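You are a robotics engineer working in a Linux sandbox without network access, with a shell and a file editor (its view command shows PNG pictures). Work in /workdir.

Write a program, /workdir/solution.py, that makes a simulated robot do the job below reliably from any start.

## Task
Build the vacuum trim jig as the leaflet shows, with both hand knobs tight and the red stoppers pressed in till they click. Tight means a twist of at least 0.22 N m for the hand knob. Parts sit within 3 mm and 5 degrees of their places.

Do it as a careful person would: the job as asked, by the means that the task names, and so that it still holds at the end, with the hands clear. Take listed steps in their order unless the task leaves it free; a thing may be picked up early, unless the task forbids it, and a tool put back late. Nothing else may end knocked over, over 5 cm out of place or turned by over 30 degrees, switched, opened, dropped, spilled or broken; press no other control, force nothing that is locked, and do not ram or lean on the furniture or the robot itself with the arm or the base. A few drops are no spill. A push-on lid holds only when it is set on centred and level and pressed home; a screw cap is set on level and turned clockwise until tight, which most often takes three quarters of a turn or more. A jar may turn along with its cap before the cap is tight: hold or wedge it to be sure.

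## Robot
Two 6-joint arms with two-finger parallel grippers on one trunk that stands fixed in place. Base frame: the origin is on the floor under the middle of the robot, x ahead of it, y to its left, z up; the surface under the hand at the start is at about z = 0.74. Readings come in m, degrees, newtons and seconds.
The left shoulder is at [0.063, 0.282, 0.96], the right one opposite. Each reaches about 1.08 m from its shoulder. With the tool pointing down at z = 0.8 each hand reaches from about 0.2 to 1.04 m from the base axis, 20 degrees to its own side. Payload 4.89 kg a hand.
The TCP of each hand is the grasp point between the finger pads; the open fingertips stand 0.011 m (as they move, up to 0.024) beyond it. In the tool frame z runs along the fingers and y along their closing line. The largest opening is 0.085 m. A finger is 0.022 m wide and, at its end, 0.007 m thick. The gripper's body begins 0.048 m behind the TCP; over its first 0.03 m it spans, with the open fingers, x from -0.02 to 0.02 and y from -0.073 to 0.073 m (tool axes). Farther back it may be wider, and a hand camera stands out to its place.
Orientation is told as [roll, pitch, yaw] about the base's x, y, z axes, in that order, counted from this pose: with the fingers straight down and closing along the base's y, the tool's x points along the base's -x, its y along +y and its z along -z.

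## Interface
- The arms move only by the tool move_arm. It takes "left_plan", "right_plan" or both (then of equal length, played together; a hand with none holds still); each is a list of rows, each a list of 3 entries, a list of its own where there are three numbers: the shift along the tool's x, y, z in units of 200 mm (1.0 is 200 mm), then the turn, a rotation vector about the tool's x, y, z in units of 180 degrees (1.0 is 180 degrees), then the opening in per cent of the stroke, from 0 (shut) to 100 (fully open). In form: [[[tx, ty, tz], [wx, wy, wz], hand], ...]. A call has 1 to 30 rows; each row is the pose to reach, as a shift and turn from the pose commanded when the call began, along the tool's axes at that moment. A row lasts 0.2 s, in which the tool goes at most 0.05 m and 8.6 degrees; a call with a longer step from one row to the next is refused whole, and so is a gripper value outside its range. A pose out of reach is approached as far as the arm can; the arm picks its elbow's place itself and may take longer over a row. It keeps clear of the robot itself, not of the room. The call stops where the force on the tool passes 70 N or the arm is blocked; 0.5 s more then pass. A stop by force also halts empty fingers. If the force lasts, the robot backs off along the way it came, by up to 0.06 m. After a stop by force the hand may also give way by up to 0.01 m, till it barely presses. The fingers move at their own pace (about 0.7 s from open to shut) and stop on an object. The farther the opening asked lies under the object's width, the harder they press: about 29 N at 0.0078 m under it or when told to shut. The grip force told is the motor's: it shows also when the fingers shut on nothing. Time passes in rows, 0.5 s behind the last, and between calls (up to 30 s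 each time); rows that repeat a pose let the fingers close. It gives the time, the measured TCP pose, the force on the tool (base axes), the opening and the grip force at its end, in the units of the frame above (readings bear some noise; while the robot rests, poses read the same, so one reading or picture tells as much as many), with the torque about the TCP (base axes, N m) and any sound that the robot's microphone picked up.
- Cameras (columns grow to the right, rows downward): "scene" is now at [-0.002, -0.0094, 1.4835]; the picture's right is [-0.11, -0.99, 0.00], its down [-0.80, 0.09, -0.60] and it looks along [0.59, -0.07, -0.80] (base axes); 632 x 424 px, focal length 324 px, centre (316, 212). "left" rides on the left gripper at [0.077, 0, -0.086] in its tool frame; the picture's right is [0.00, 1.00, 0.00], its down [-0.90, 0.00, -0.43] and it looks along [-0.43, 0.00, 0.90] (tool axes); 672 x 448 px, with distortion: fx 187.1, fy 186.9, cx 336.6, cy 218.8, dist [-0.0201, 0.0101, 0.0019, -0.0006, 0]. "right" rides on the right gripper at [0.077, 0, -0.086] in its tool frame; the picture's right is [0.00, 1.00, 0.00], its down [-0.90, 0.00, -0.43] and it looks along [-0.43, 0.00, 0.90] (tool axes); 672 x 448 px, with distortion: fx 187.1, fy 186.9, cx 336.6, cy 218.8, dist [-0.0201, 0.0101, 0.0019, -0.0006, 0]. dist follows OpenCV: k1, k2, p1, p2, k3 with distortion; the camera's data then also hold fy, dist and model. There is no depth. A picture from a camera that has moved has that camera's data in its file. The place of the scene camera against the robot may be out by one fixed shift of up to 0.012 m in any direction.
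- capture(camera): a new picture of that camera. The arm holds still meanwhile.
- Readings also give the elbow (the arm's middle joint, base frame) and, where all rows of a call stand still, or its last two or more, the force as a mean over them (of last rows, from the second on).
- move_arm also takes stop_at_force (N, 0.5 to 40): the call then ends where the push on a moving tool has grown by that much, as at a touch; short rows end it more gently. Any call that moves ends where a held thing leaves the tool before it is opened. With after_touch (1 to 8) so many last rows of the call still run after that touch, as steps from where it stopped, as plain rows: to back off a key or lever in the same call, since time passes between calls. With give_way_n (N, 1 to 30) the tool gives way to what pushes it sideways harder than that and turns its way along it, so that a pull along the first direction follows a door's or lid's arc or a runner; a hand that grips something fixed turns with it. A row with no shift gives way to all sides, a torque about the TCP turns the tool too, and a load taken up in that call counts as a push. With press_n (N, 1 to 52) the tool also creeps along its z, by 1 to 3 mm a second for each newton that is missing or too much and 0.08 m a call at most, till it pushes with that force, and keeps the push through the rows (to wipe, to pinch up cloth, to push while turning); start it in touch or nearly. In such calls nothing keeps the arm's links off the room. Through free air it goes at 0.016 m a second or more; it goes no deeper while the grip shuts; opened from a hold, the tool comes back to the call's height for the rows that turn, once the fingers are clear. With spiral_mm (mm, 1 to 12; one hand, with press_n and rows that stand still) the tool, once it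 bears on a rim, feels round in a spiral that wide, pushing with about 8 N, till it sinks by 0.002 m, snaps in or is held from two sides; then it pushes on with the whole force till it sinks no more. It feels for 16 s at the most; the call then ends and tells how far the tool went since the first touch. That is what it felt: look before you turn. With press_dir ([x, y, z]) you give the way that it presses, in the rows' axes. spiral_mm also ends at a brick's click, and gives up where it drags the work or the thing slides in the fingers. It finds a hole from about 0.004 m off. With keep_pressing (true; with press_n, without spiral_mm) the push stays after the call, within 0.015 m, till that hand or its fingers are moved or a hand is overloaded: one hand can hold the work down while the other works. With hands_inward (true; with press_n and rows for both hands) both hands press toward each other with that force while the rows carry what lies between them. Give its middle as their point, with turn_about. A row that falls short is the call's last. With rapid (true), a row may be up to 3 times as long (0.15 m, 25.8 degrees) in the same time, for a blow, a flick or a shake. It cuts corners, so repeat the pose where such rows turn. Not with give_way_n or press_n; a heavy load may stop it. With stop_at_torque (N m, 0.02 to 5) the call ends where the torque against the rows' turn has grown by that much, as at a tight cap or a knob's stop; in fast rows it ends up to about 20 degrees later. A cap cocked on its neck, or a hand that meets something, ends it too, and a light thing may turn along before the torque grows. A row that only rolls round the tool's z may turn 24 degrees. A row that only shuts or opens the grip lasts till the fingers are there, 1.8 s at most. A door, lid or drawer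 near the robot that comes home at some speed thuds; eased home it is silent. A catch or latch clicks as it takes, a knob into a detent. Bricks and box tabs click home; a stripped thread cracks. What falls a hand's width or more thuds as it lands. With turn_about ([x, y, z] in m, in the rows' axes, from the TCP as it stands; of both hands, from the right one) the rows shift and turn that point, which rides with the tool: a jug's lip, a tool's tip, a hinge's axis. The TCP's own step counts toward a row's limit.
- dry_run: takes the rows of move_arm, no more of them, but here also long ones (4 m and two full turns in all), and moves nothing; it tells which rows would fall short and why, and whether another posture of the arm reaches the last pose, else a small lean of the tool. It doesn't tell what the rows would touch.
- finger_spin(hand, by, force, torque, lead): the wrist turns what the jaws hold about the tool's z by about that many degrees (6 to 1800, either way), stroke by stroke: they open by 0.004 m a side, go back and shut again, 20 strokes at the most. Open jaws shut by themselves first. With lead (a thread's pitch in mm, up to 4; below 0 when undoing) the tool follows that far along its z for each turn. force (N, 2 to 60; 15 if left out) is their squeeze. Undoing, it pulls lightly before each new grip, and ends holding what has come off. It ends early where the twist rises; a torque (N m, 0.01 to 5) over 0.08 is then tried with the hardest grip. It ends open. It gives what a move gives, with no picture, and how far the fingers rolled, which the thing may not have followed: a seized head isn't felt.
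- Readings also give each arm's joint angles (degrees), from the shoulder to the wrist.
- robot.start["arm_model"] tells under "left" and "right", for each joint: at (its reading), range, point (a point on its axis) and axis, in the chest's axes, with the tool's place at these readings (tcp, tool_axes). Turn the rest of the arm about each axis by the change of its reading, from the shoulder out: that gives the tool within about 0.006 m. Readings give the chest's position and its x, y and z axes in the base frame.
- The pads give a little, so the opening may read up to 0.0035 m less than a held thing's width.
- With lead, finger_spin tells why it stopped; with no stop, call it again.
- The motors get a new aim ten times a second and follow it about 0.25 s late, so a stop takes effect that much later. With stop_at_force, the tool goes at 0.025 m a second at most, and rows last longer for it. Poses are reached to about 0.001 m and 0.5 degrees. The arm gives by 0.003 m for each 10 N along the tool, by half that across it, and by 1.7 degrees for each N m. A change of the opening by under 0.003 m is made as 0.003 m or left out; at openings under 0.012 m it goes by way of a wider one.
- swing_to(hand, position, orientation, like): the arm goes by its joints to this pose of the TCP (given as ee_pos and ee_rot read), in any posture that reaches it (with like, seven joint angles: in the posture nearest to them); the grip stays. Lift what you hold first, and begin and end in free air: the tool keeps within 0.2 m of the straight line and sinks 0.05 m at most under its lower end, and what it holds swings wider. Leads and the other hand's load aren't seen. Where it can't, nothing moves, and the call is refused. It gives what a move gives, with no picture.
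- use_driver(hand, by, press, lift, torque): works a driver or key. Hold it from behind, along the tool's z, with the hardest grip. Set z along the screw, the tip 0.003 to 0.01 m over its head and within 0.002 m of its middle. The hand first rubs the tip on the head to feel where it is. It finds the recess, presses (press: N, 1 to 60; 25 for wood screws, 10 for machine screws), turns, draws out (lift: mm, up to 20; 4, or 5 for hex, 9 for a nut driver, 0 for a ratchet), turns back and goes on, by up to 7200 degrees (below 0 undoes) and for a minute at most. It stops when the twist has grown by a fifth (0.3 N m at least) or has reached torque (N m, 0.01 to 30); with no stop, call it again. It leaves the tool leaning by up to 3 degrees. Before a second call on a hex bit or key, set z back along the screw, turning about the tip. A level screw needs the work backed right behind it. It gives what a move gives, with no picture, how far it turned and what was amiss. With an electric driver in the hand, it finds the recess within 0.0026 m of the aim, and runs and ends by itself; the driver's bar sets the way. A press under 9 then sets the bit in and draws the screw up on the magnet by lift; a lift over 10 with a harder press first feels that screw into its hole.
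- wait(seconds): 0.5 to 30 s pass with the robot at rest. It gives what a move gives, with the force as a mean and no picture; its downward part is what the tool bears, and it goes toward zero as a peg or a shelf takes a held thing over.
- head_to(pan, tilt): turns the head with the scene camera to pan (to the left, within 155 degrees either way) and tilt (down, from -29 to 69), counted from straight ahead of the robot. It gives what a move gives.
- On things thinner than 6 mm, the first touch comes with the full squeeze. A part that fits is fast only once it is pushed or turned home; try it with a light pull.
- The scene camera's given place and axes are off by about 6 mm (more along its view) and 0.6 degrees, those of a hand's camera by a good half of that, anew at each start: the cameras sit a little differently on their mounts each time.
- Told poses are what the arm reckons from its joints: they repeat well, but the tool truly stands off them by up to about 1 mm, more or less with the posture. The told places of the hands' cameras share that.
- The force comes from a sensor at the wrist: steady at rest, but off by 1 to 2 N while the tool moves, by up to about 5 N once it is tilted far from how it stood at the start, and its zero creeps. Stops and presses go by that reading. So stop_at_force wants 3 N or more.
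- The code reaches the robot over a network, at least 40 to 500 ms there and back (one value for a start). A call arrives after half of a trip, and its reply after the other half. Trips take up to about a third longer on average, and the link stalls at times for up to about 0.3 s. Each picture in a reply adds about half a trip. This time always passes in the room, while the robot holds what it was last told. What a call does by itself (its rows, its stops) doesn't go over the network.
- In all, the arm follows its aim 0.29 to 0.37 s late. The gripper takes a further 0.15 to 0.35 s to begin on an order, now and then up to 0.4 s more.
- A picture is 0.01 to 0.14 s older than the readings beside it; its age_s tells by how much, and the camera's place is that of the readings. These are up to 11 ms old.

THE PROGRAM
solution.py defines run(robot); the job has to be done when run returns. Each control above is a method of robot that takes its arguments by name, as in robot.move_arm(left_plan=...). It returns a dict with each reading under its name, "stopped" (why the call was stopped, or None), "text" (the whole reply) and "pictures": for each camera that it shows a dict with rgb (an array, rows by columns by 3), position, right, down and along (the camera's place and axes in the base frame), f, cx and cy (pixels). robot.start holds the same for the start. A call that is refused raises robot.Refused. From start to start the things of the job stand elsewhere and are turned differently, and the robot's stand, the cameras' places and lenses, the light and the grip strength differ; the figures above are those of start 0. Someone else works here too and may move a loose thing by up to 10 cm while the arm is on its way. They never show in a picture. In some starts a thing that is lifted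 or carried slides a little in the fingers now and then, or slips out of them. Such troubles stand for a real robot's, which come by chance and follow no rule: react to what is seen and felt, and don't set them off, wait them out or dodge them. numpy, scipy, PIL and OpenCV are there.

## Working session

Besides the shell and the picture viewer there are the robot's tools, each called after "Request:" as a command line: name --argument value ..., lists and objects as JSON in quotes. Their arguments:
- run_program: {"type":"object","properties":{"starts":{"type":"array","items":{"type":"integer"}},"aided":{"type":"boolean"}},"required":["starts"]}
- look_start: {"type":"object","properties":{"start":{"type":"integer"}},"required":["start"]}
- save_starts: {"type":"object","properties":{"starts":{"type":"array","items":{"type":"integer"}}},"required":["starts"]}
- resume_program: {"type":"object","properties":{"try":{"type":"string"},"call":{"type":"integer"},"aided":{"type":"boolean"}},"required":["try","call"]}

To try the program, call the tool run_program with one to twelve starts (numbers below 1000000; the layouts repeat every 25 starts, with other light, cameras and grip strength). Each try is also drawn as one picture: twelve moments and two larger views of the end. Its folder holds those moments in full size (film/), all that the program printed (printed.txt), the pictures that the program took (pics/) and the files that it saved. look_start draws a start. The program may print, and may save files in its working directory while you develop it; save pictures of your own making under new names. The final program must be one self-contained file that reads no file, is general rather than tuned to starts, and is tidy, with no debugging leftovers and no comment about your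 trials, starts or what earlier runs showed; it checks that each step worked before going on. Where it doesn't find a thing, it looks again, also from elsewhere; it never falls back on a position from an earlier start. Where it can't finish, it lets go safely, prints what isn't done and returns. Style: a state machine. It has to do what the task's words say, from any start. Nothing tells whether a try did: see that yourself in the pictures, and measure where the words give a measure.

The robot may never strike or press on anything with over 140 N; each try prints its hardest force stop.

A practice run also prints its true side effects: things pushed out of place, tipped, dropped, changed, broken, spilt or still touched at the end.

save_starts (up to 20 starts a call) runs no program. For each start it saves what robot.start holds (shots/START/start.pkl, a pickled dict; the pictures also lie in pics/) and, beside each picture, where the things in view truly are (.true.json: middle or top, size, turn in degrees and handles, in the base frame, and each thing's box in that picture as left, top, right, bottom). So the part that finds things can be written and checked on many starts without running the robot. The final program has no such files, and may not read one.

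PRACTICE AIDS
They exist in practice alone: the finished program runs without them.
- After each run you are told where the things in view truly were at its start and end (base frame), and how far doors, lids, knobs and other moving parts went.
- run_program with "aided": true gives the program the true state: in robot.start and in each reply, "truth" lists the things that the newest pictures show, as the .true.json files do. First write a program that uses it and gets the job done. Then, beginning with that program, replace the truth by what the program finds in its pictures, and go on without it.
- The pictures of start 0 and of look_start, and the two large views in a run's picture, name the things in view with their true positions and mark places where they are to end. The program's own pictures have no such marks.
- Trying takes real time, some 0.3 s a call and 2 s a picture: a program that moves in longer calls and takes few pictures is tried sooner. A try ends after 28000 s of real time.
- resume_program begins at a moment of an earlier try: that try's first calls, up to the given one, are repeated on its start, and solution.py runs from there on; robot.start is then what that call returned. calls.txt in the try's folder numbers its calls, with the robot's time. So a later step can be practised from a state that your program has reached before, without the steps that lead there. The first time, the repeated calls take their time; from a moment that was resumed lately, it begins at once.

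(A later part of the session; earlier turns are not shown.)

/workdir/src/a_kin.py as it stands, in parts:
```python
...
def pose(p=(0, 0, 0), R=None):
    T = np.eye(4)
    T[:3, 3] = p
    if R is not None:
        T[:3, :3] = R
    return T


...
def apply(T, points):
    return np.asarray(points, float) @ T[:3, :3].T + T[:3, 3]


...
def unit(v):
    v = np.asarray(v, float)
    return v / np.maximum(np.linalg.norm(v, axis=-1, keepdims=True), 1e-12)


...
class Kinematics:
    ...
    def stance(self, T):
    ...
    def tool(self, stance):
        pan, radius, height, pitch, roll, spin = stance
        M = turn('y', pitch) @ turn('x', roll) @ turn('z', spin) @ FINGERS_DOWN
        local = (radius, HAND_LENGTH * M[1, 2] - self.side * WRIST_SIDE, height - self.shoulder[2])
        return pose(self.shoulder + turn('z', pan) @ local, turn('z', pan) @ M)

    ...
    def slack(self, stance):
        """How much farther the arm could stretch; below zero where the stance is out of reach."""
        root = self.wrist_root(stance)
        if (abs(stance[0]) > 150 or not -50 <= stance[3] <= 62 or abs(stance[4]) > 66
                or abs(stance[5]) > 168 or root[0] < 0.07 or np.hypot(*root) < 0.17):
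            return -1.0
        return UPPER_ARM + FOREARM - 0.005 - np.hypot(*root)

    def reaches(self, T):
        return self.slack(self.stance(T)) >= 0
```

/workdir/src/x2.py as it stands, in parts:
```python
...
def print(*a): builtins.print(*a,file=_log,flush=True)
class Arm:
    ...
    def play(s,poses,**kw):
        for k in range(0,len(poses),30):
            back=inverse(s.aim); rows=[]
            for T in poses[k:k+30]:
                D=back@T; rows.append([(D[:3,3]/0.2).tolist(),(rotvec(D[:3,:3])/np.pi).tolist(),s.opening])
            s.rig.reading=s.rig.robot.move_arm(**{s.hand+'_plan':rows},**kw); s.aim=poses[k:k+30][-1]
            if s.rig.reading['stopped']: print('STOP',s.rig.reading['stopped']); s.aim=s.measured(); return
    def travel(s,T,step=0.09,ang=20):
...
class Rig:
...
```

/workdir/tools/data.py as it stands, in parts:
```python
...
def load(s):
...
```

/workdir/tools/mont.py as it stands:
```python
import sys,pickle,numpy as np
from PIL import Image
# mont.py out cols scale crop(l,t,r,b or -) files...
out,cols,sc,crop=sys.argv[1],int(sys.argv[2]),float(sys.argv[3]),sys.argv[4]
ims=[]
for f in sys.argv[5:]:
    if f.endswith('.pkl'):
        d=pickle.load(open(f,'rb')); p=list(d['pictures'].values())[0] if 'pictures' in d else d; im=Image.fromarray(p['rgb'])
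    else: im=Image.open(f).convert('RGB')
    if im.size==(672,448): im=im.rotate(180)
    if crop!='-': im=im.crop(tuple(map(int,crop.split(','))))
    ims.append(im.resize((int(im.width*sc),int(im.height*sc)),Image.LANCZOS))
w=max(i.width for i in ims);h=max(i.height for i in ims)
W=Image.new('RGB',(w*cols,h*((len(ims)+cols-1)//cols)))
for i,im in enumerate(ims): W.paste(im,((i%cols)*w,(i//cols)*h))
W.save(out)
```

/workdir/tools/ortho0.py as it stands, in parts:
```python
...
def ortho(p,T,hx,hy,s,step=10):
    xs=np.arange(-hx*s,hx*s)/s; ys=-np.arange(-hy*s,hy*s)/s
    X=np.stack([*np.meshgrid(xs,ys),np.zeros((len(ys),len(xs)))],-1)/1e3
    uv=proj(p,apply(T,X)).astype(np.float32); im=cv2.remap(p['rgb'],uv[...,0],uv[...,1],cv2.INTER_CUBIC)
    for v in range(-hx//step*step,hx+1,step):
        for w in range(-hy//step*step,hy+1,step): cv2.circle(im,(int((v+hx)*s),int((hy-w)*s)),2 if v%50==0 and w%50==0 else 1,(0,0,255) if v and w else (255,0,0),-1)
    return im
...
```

View /workdir/view/a.png

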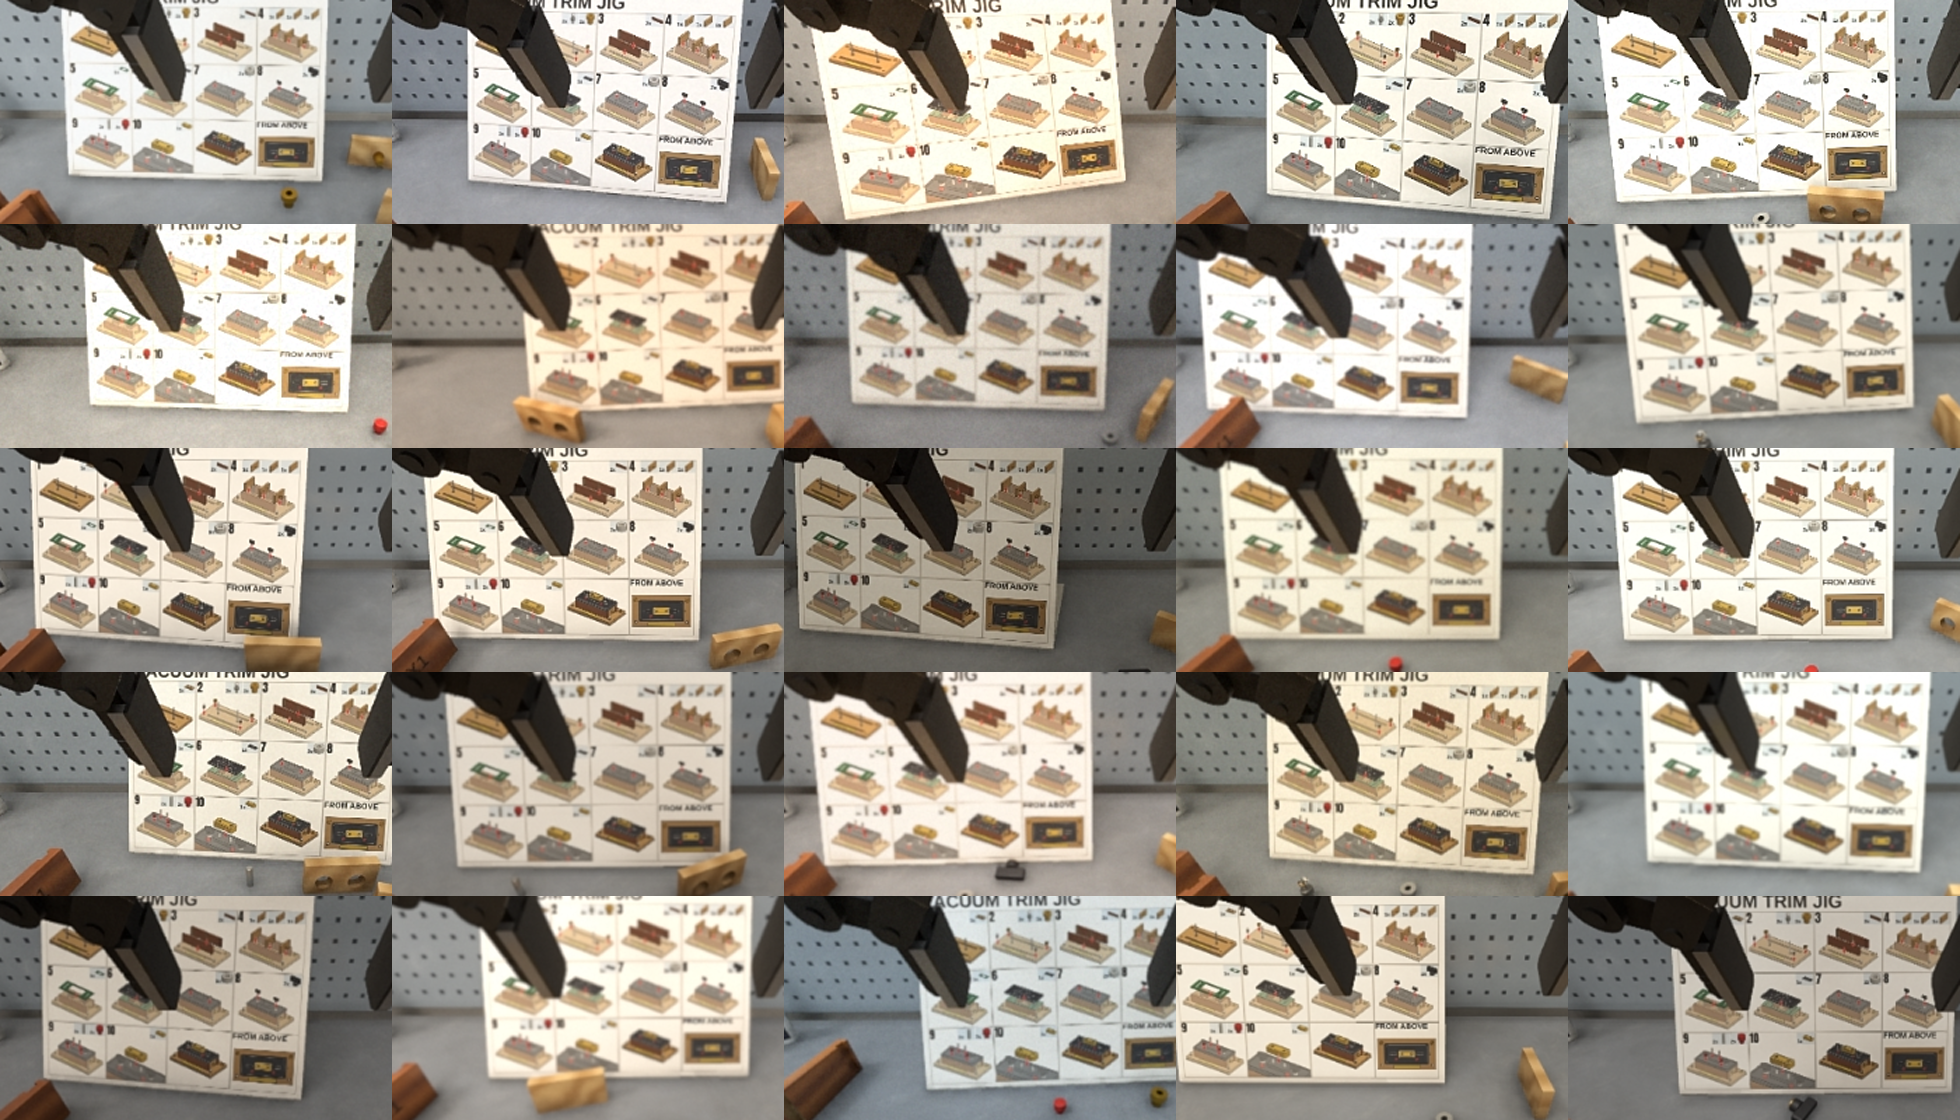

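View /workdir/view/b.png

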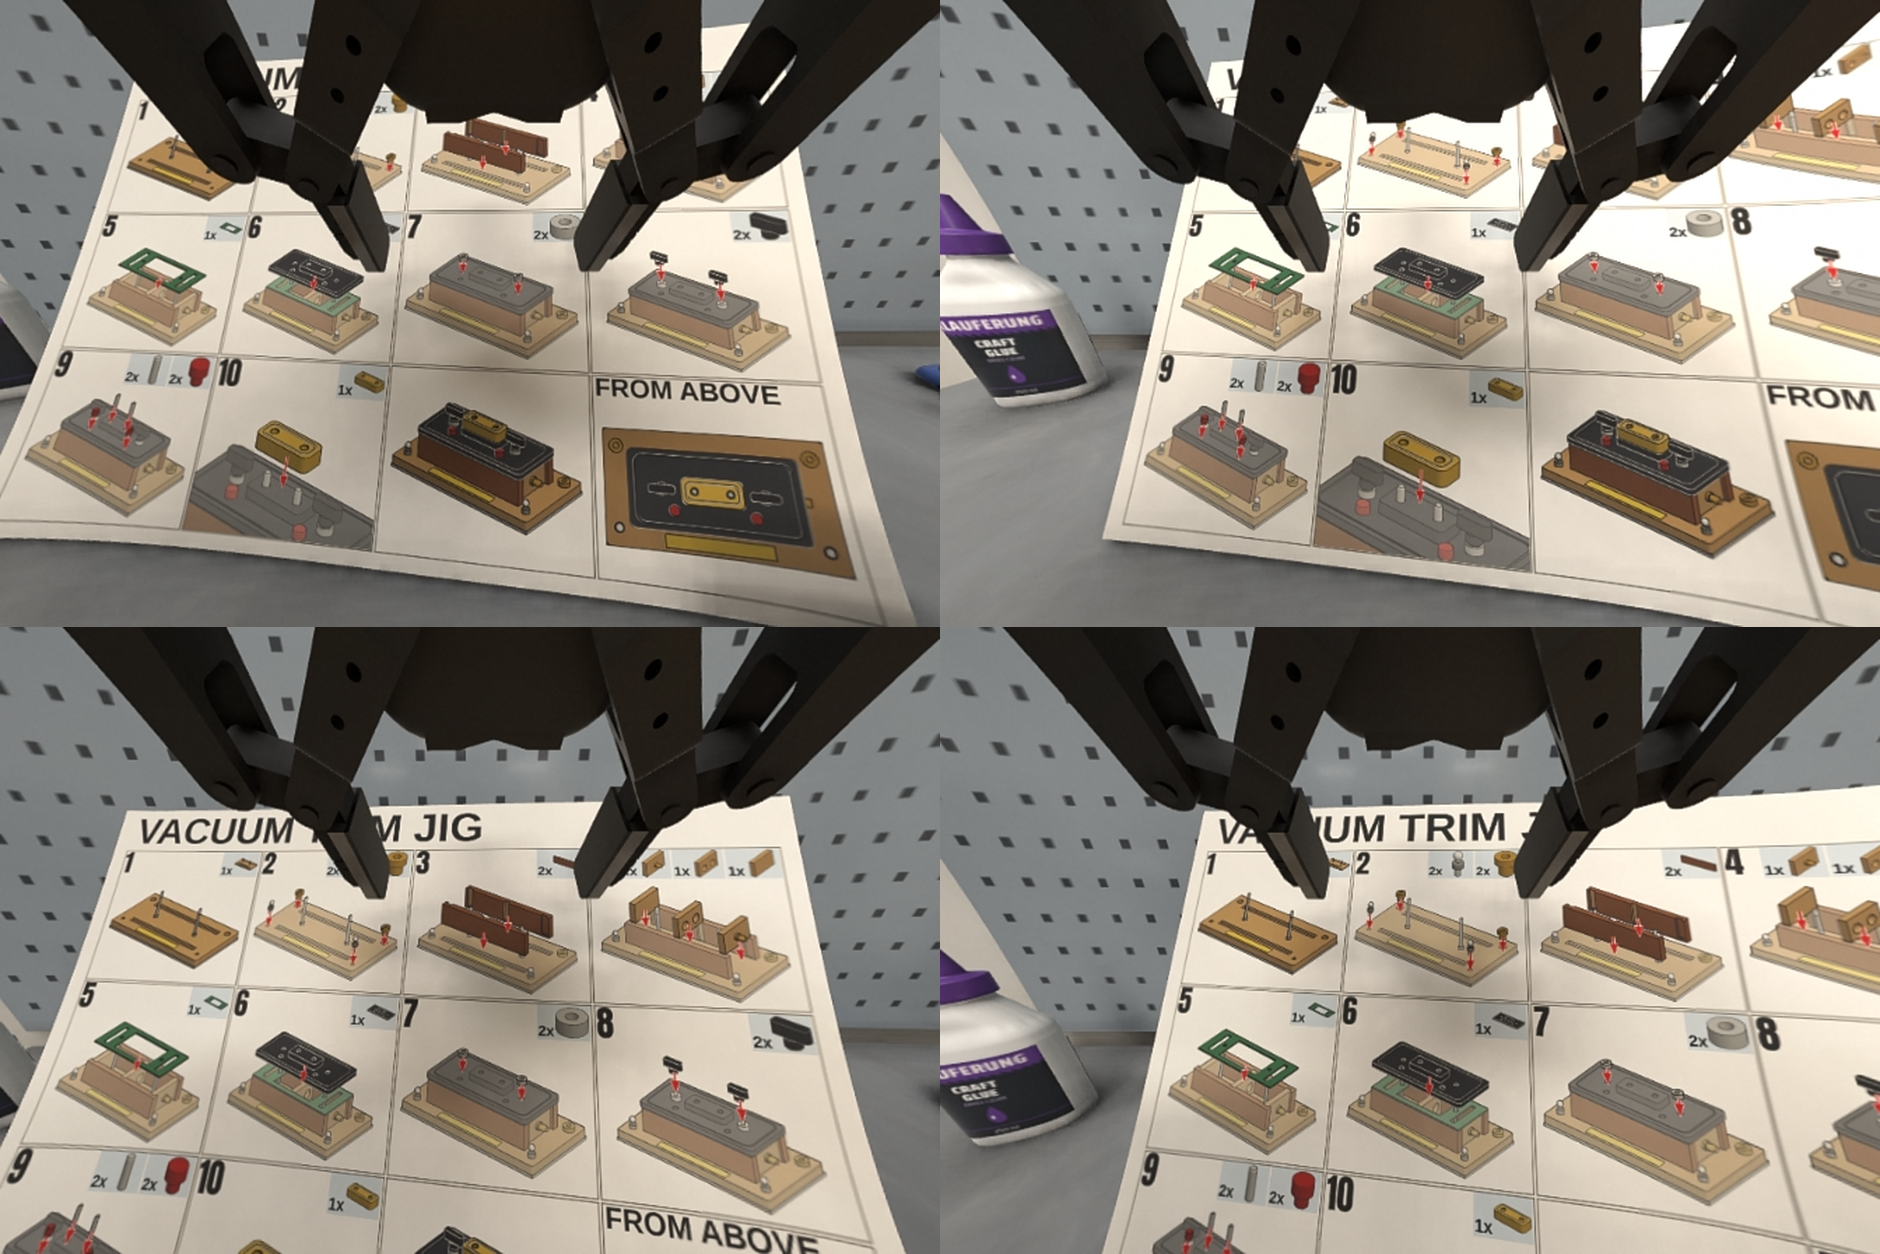

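```bash
cd /workdir; R=runs/005_start10; python tools/mont.py view/a.png 3 1.0 - $R/rack0.pkl $R/rack1.pkl $R/small0.pkl $R/small1.pkl $R/small2.pkl $R/hose0.pkl $R/baffle0.pkl $R/wall0.pkl $R/gasket1.pkl
```

```text
(no output)
```

View /workdir/view/a.png

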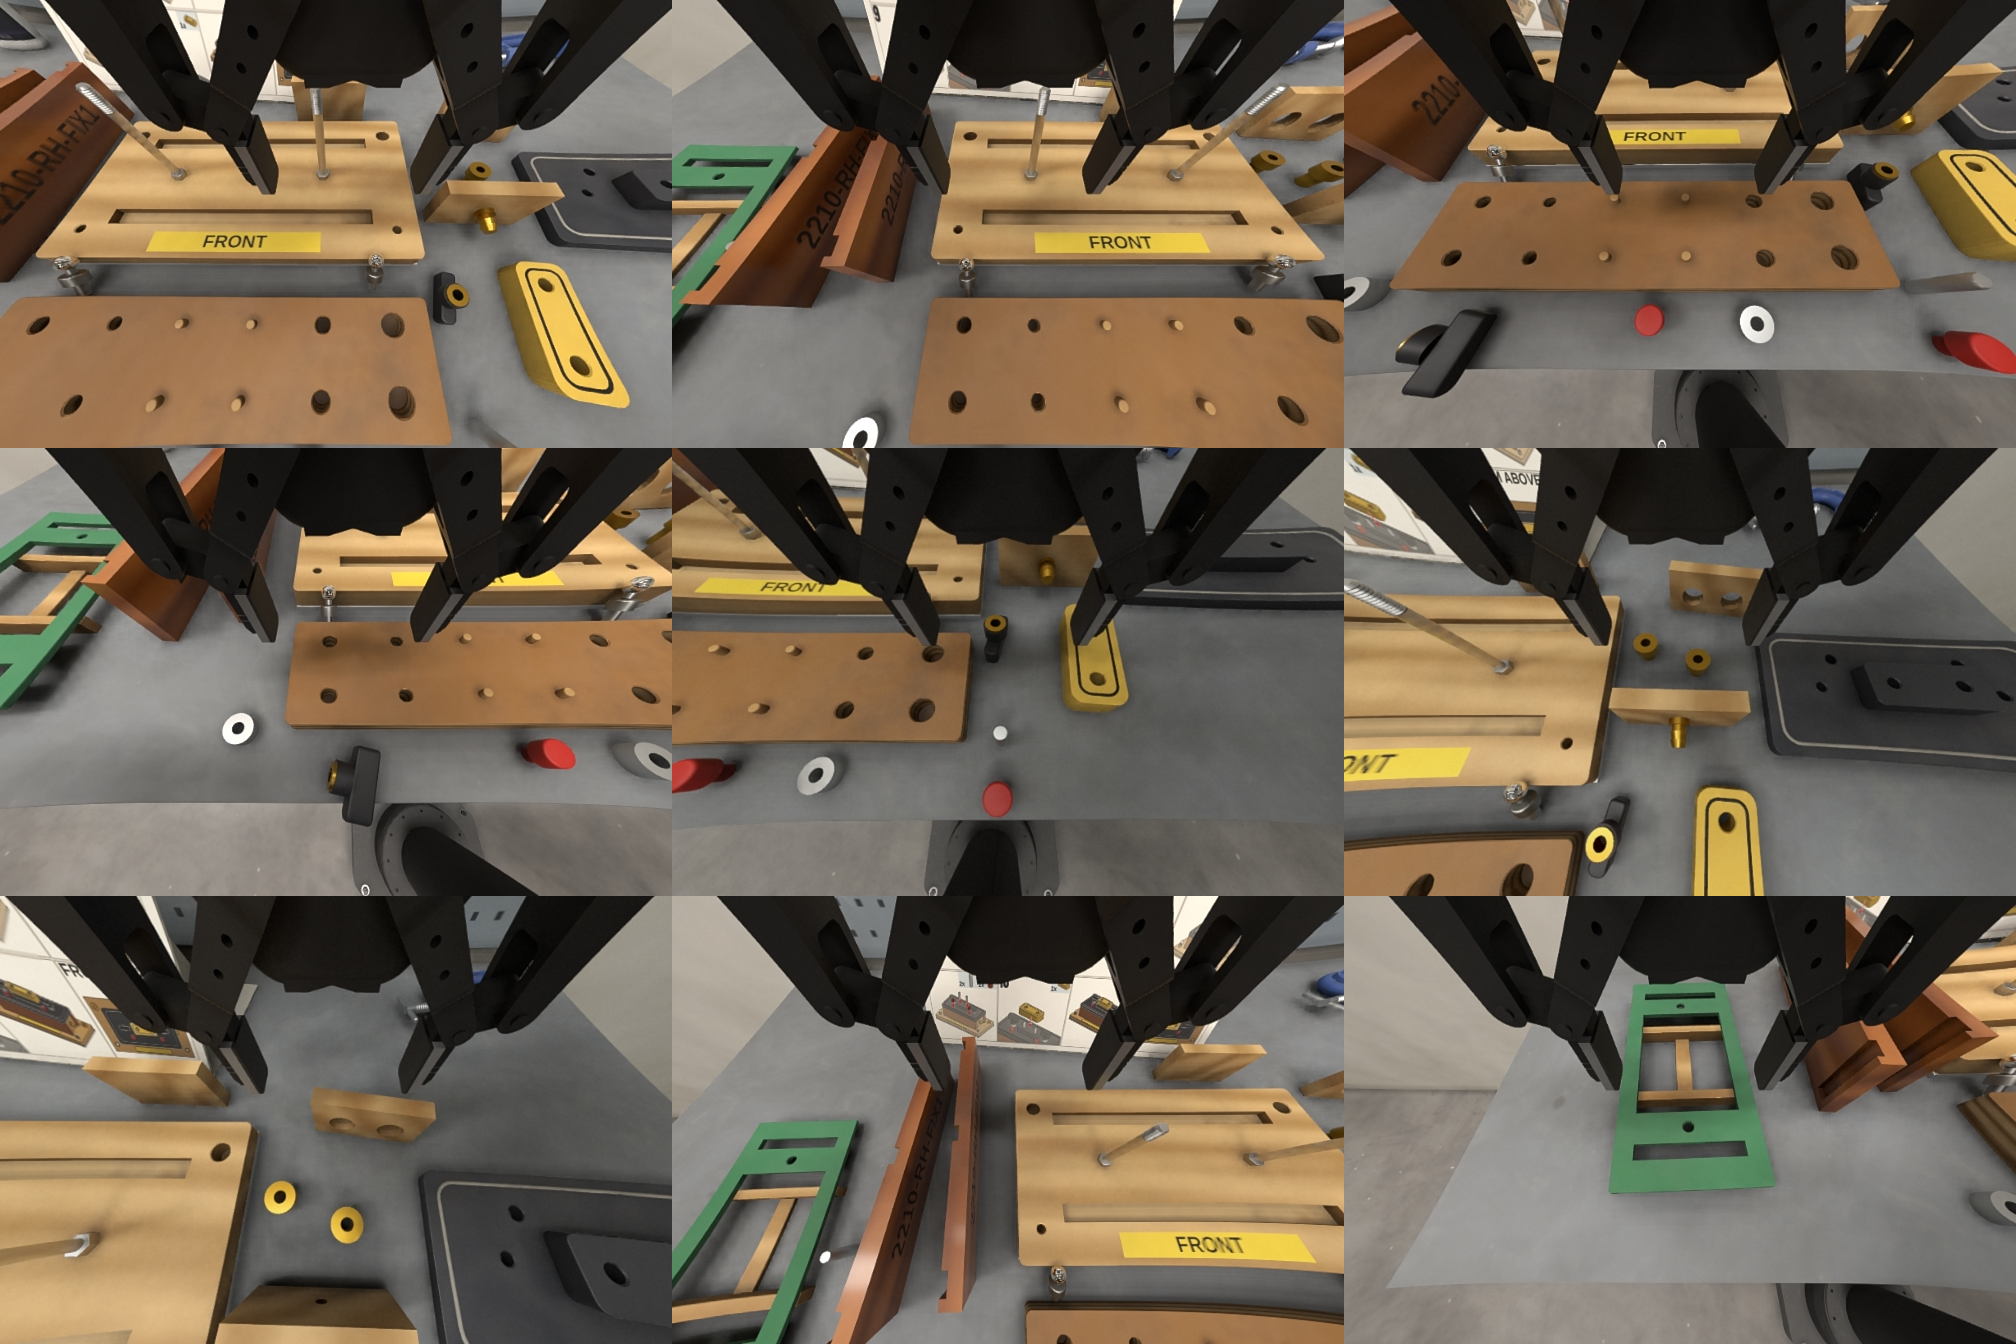

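```bash
cd /workdir; sed -n '1,/^def view_pose/p' src/x2.py | head -n -1 > src/xrig.py; cat > src/x3.py <<'E'
def run(robot):
    import pickle
    rig=Rig(robot); L,R=rig.arms['left'],rig.arms['right']
    print(robot.start['arm_model']['left']['range'])
    def frame(z,y): 
        z=unit(z); y=unit(y); return np.array([np.cross(y,z),y,z]).T
    z=unit([0,-np.sin(np.radians(58)),-np.cos(np.radians(58))])
    up=unit(np.cross(z,[1,0,0])); up=up if up[2]>0 else -up
    R.travel(R.kin.tool([-20,0.45,1.15,0,0,0]))
    out=[]
    for name,y in (('face',np.cross(z,-up)),('side',up),('side',-up)):
        T=pose((0.45,-0.03,0.98),frame(z,y))
        print(name,L.kin.stance(T),L.kin.slack(L.kin.stance(T)))
        if not L.kin.reaches(T): continue
        L.travel(T)
        best=None
        for sp in range(0,360,15):
            Rc=frame(-up,np.cos(np.radians(sp))*np.array([1,0,0])+np.sin(np.radians(sp))*z)
            C=pose(apply(T,(0,0,-0.04))+up*0.2,Rc)
            W=C@pose((-0.077,0,0.086))
            if R.kin.reaches(W) and (best is None or W[:3,0]@-z>best[0]): best=(W[:3,0]@-z,W)
        print(best[0],R.kin.stance(best[1]))
        R.travel(best[1])
        for o in ((100,55,25,0) if name=='face' else (25,)):
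            L.opening=o; L.play([L.aim]*6)
            w=rig.reading['left_width']
            out.append(dict(name=name,w=w,T=L.aim,pic=robot.capture(camera='right')['pictures']['right'],own=robot.capture(camera='left')['pictures']['left']))
            print(rig.reading['text'])
        R.travel(R.kin.tool([-20,0.45,1.15,0,0,0]))
    pickle.dump(out,open('hand.pkl','wb'))
E
cat src/a_kin.py src/xrig.py src/x3.py > solution.py; python - <<'E'
import pickle
d=pickle.load(open('/workdir/shots/10/start.pkl','rb'))
print(d['arm_model']['left'])
E
```

```text
{'at': [11.98, 3.53, 0.0, 98.99, 102.52, 90.0, 11.98], 'range': [[-170.0, 170.0], [-95.0, 112.0], [0.0, 0.0], [2.0, 164.0], [-66.0, 273.0], [-170.0, 170.0], [-175.0, 175.0]], 'point': [[0.06, 0.42, 0.0], [0.0314, 0.285, 0.0], [0.0314, 0.285, 0.0], [0.0842, 0.4077, 0.4242], [0.4585, 0.3283, 0.3392], [0.4322, 0.204, 0.3392], [0.53, 0.1833, 0.2392]], 'axis': [[0.0, 0.0, -1.0], [0.2076, 0.9782, 0.0], [0.0, 0.0, 0.0], [0.2076, 0.9782, 0.0], [-0.2076, -0.9782, 0.0], [0.9782, -0.2076, -0.0001], [0.0001, 0.0, 1.0]], 'slides': [False, False, False, False, False, False, False], 'tcp': [0.53, 0.1833, 0.0971], 'tool_axes': [[-1.0, 0.0, 0.0001], [0.0, 1.0, 0.0], [-0.0001, 0.0, -1.0]]}
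```

Request:
run_program --starts '[10]' --aided true

```text
start 10: the program ran to its end; ended at 38 s after 28 calls; force stops 0; side effects: none; picture: runs/010_start10/film.png
truly, at the start (base frame, m): jig base middle [0.503, 0.15, 0.797], turned -90.0 degrees; long wall middle [0.498, 0.432, 0.771], turned -5.0 degrees; long wall middle [0.521, 0.379, 0.771], turned 2.0 degrees; plain end wall middle [0.637, 0.065, 0.767], turned -3.0 degrees; holed baffle middle [0.6, -0.13, 0.767], turned 171.0 degrees; hose end wall middle [0.452, -0.091, 0.767], turned 178.0 degrees; fiber gasket middle [0.425, 0.58, 0.756], turned 2.0 degrees; resin nest middle [0.484, -0.31, 0.754], turned 86.0 degrees; crown block middle [0.358, -0.122, 0.751], turned -5.0 degrees; dowel pin middle [0.289, -0.047, 0.757], turned 79.0 degrees; spacer ring middle [0.285, 0.355, 0.745], turned 157.0 degrees; tooling ball middle [0.397, 0.021, 0.758], turned 34.0 degrees; flanged bushing middle [0.514, -0.11, 0.752], turned -111.0 degrees; dowel pin middle [0.416, 0.493, 0.757], turned 30.0 degrees; spacer ring middle [0.265, 0.076, 0.745], turned -143.0 degrees; tooling ball middle [0.393, 0.291, 0.757], turned 65.0 degrees
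truly, at the end (base frame, m): jig base middle [0.503, 0.15, 0.797], turned -90.0 degrees; long wall middle [0.498, 0.432, 0.771], turned -5.0 degrees; long wall middle [0.521, 0.379, 0.771], turned 2.0 degrees; plain end wall middle [0.637, 0.065, 0.767], turned -3.0 degrees; holed baffle middle [0.6, -0.13, 0.767], turned 171.0 degrees; hose end wall middle [0.452, -0.091, 0.767], turned 178.0 degrees; fiber gasket middle [0.425, 0.58, 0.756], turned 2.0 degrees; resin nest middle [0.484, -0.31, 0.754], turned 86.0 degrees; crown block middle [0.358, -0.122, 0.751], turned -5.0 degrees; dowel pin middle [0.289, -0.047, 0.757], turned 79.0 degrees; spacer ring middle [0.285, 0.355, 0.745], turned 157.0 degrees; tooling ball middle [0.397, 0.021, 0.758], turned 34.0 degrees; flanged bushing middle [0.514, -0.11, 0.752], turned -111.0 degrees; spacer ring middle [0.265, 0.076, 0.745], turned -143.0 degrees; tooling ball middle [0.393, 0.291, 0.757], turned 65.0 degrees; flanged bushing middle [0.533, -0.058, 0.752], turned 79.0 degrees
```

```bash
cd /workdir; head -c 2500 runs/010_start10/log.txt; python - <<'E'
import sys; sys.path.insert(0,'tools')
from ortho0 import *
import pickle
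o=pickle.load(open('runs/010_start10/hand.pkl','rb'))
ims=[]
for e in o[:5]:
    T=e['T']; p=dict(e['pic']); p['rgb']=(255*(p['rgb']/255.)**0.5).astype(np.uint8)
    # plane: horizontal = tool y (face) or tool x (side); vertical = -tool z
    if e['name']=='face': F=T@pose((-0.013,0,-0.05),np.array([[0,1,0],[0,0,-1],[-1,0,0]]).T)
    else: F=T@pose((0,0,-0.05),np.array([[1,0,0],[0,0,-1],[0,1,0]]).T)
    im=ortho(p,F,100,80,3.2); cv2.putText(im,'%s %.4f'%(e['name'],e['w']),(5,20),0,0.7,(255,0,0),2); ims.append(im)
ims.append(cv2.resize(o[4]['pic']['rgb'],ims[0].shape[1::-1]))
cv2.imwrite('view/a.png',np.concatenate([np.concatenate(ims[:3],1),np.concatenate(ims[3:],1)],0)[...,::-1])
E
```

```text
[[-170.0, 170.0], [-95.0, 112.0], [0.0, 0.0], [2.0, 164.0], [-66.0, 273.0], [-170.0, 170.0], [-175.0, 175.0]]
travel right [-20.     0.45   1.15   0.    -0.     0.  ] 5 err [ 0.4 -0.   0. ] [-0.1 -0.1 -0.1] sim 1.9 real 1.6
face [-15.21018589   0.49433032   0.98       -22.77582737 -54.91905064
 -62.83906818] 0.44715986017452675
travel left [-15.21   0.49   0.98 -22.78 -54.92 -62.84] 8 err [ 0.1 -0.4 -0.4] [ 0.18 -0.1   0.05] sim 2.4 real 1.8
0.9999999999999999 [  5.17646619   0.41520647   1.05707047  -3.22680059  31.85409741
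 -96.09751531]
travel right [  5.18   0.42   1.06  -3.23  31.85 -96.1 ] 6 err [ 0.  -0.3  0.1] [-0.15 -0.3   0.08] sim 2.1 real 1.6
clock: 8.3
left_ee_pos: [0.4496, -0.0294, 0.98]
left_ee_rot: [-0.2, -58.1, -90.0]
left_ft_force: [2.1, -2.5, -2.1]
left_mean force: [2.23, -2.32, -2.11]
left_torque: [-0.12, 0.21, -0.24]
left_width: 0.0852
left_grip_force: 0.1
left_joint angles: [15.1, 13.6, 0.0, 127.1, 163.0, 34.9, -63.3]
left_elbow: [0.1539, 0.3871, 1.3731]
right_ee_pos: [0.4498, -0.1217, 1.0569]
right_ee_rot: [0.1, 31.8, -90.1]
right_ft_force: [0.5, 1.3, 0.6]
right_mean force: [0.52, 1.29, 0.52]
right_torque: [-0.19, 0.07, 0.03]
right_width: 0.0852
right_grip_force: 0.1
right_joint angles: [5.3, -9.3, 0.0, 117.6, 111.8, 58.4, 96.4]
right_elbow: [-0.0088, -0.4189, 1.3791]
left joints allow a turn about the tool's z of: [110.0, -230.0]
chest position: [0.0001, 0.0001, 0.9602]
chest axes: [[1.0, 0.0, 0.0], [0.0, 1.0, 0.0], [0.0, 0.0, 1.0]]
head pan, tilt: [10.1, 57.8]
clock: 10.9
left_ee_pos: [0.4497, -0.0305, 0.9801]
left_ee_rot: [-0.2, -58.1, -90.0]
left_ft_force: [2.1, -2.3, -2.7]
left_mean force: [2.26, -2.35, -2.59]
left_torque: [-0.21, 0.21, -0.24]
left_width: 0.0473
left_grip_force: 0.0
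left_joint angles: [15.2, 13.7, 0.0, 127.0, 163.2, 34.9, -63.1]
left_elbow: [0.155, 0.387, 1.373]
right_ee_pos: [0.4499, -0.1218, 1.0569]
right_ee_rot: [0.1, 31.8, -90.1]
right_ft_force: [0.8, 1.3, 0.6]
right_mean force: [0.55, 1.33, 0.53]
right_torque: [-0.18, 0.11, 0.04]
right_width: 0.0852
right_grip_force: 0.1
right_joint angles: [5.3, -9.3, 0.0, 117.6, 111.7, 58.4, 96.4]
right_elbow: [-0.0088, -0.4189, 1.3791]
left joints allow a turn about the tool's z of: [110.0, -230.0]
chest position: [0.0001, 0.0001, 0.9602]
chest axes: [[1.0, 0.0, 0.0], [0.0, 1.0, 0.0], [0.0, 0.0, 1.0]]
head pan, tilt: [10.1, 57.8]
clock: 13.6
left_ee_pos: [0.4497, -0.0305, 0.9801]
left_ee_rot: [-0.2, -58.1, -90.0]
left_ft_force: [2.4, -2.4, -2.7]
left_mean force: [2.24, -
```

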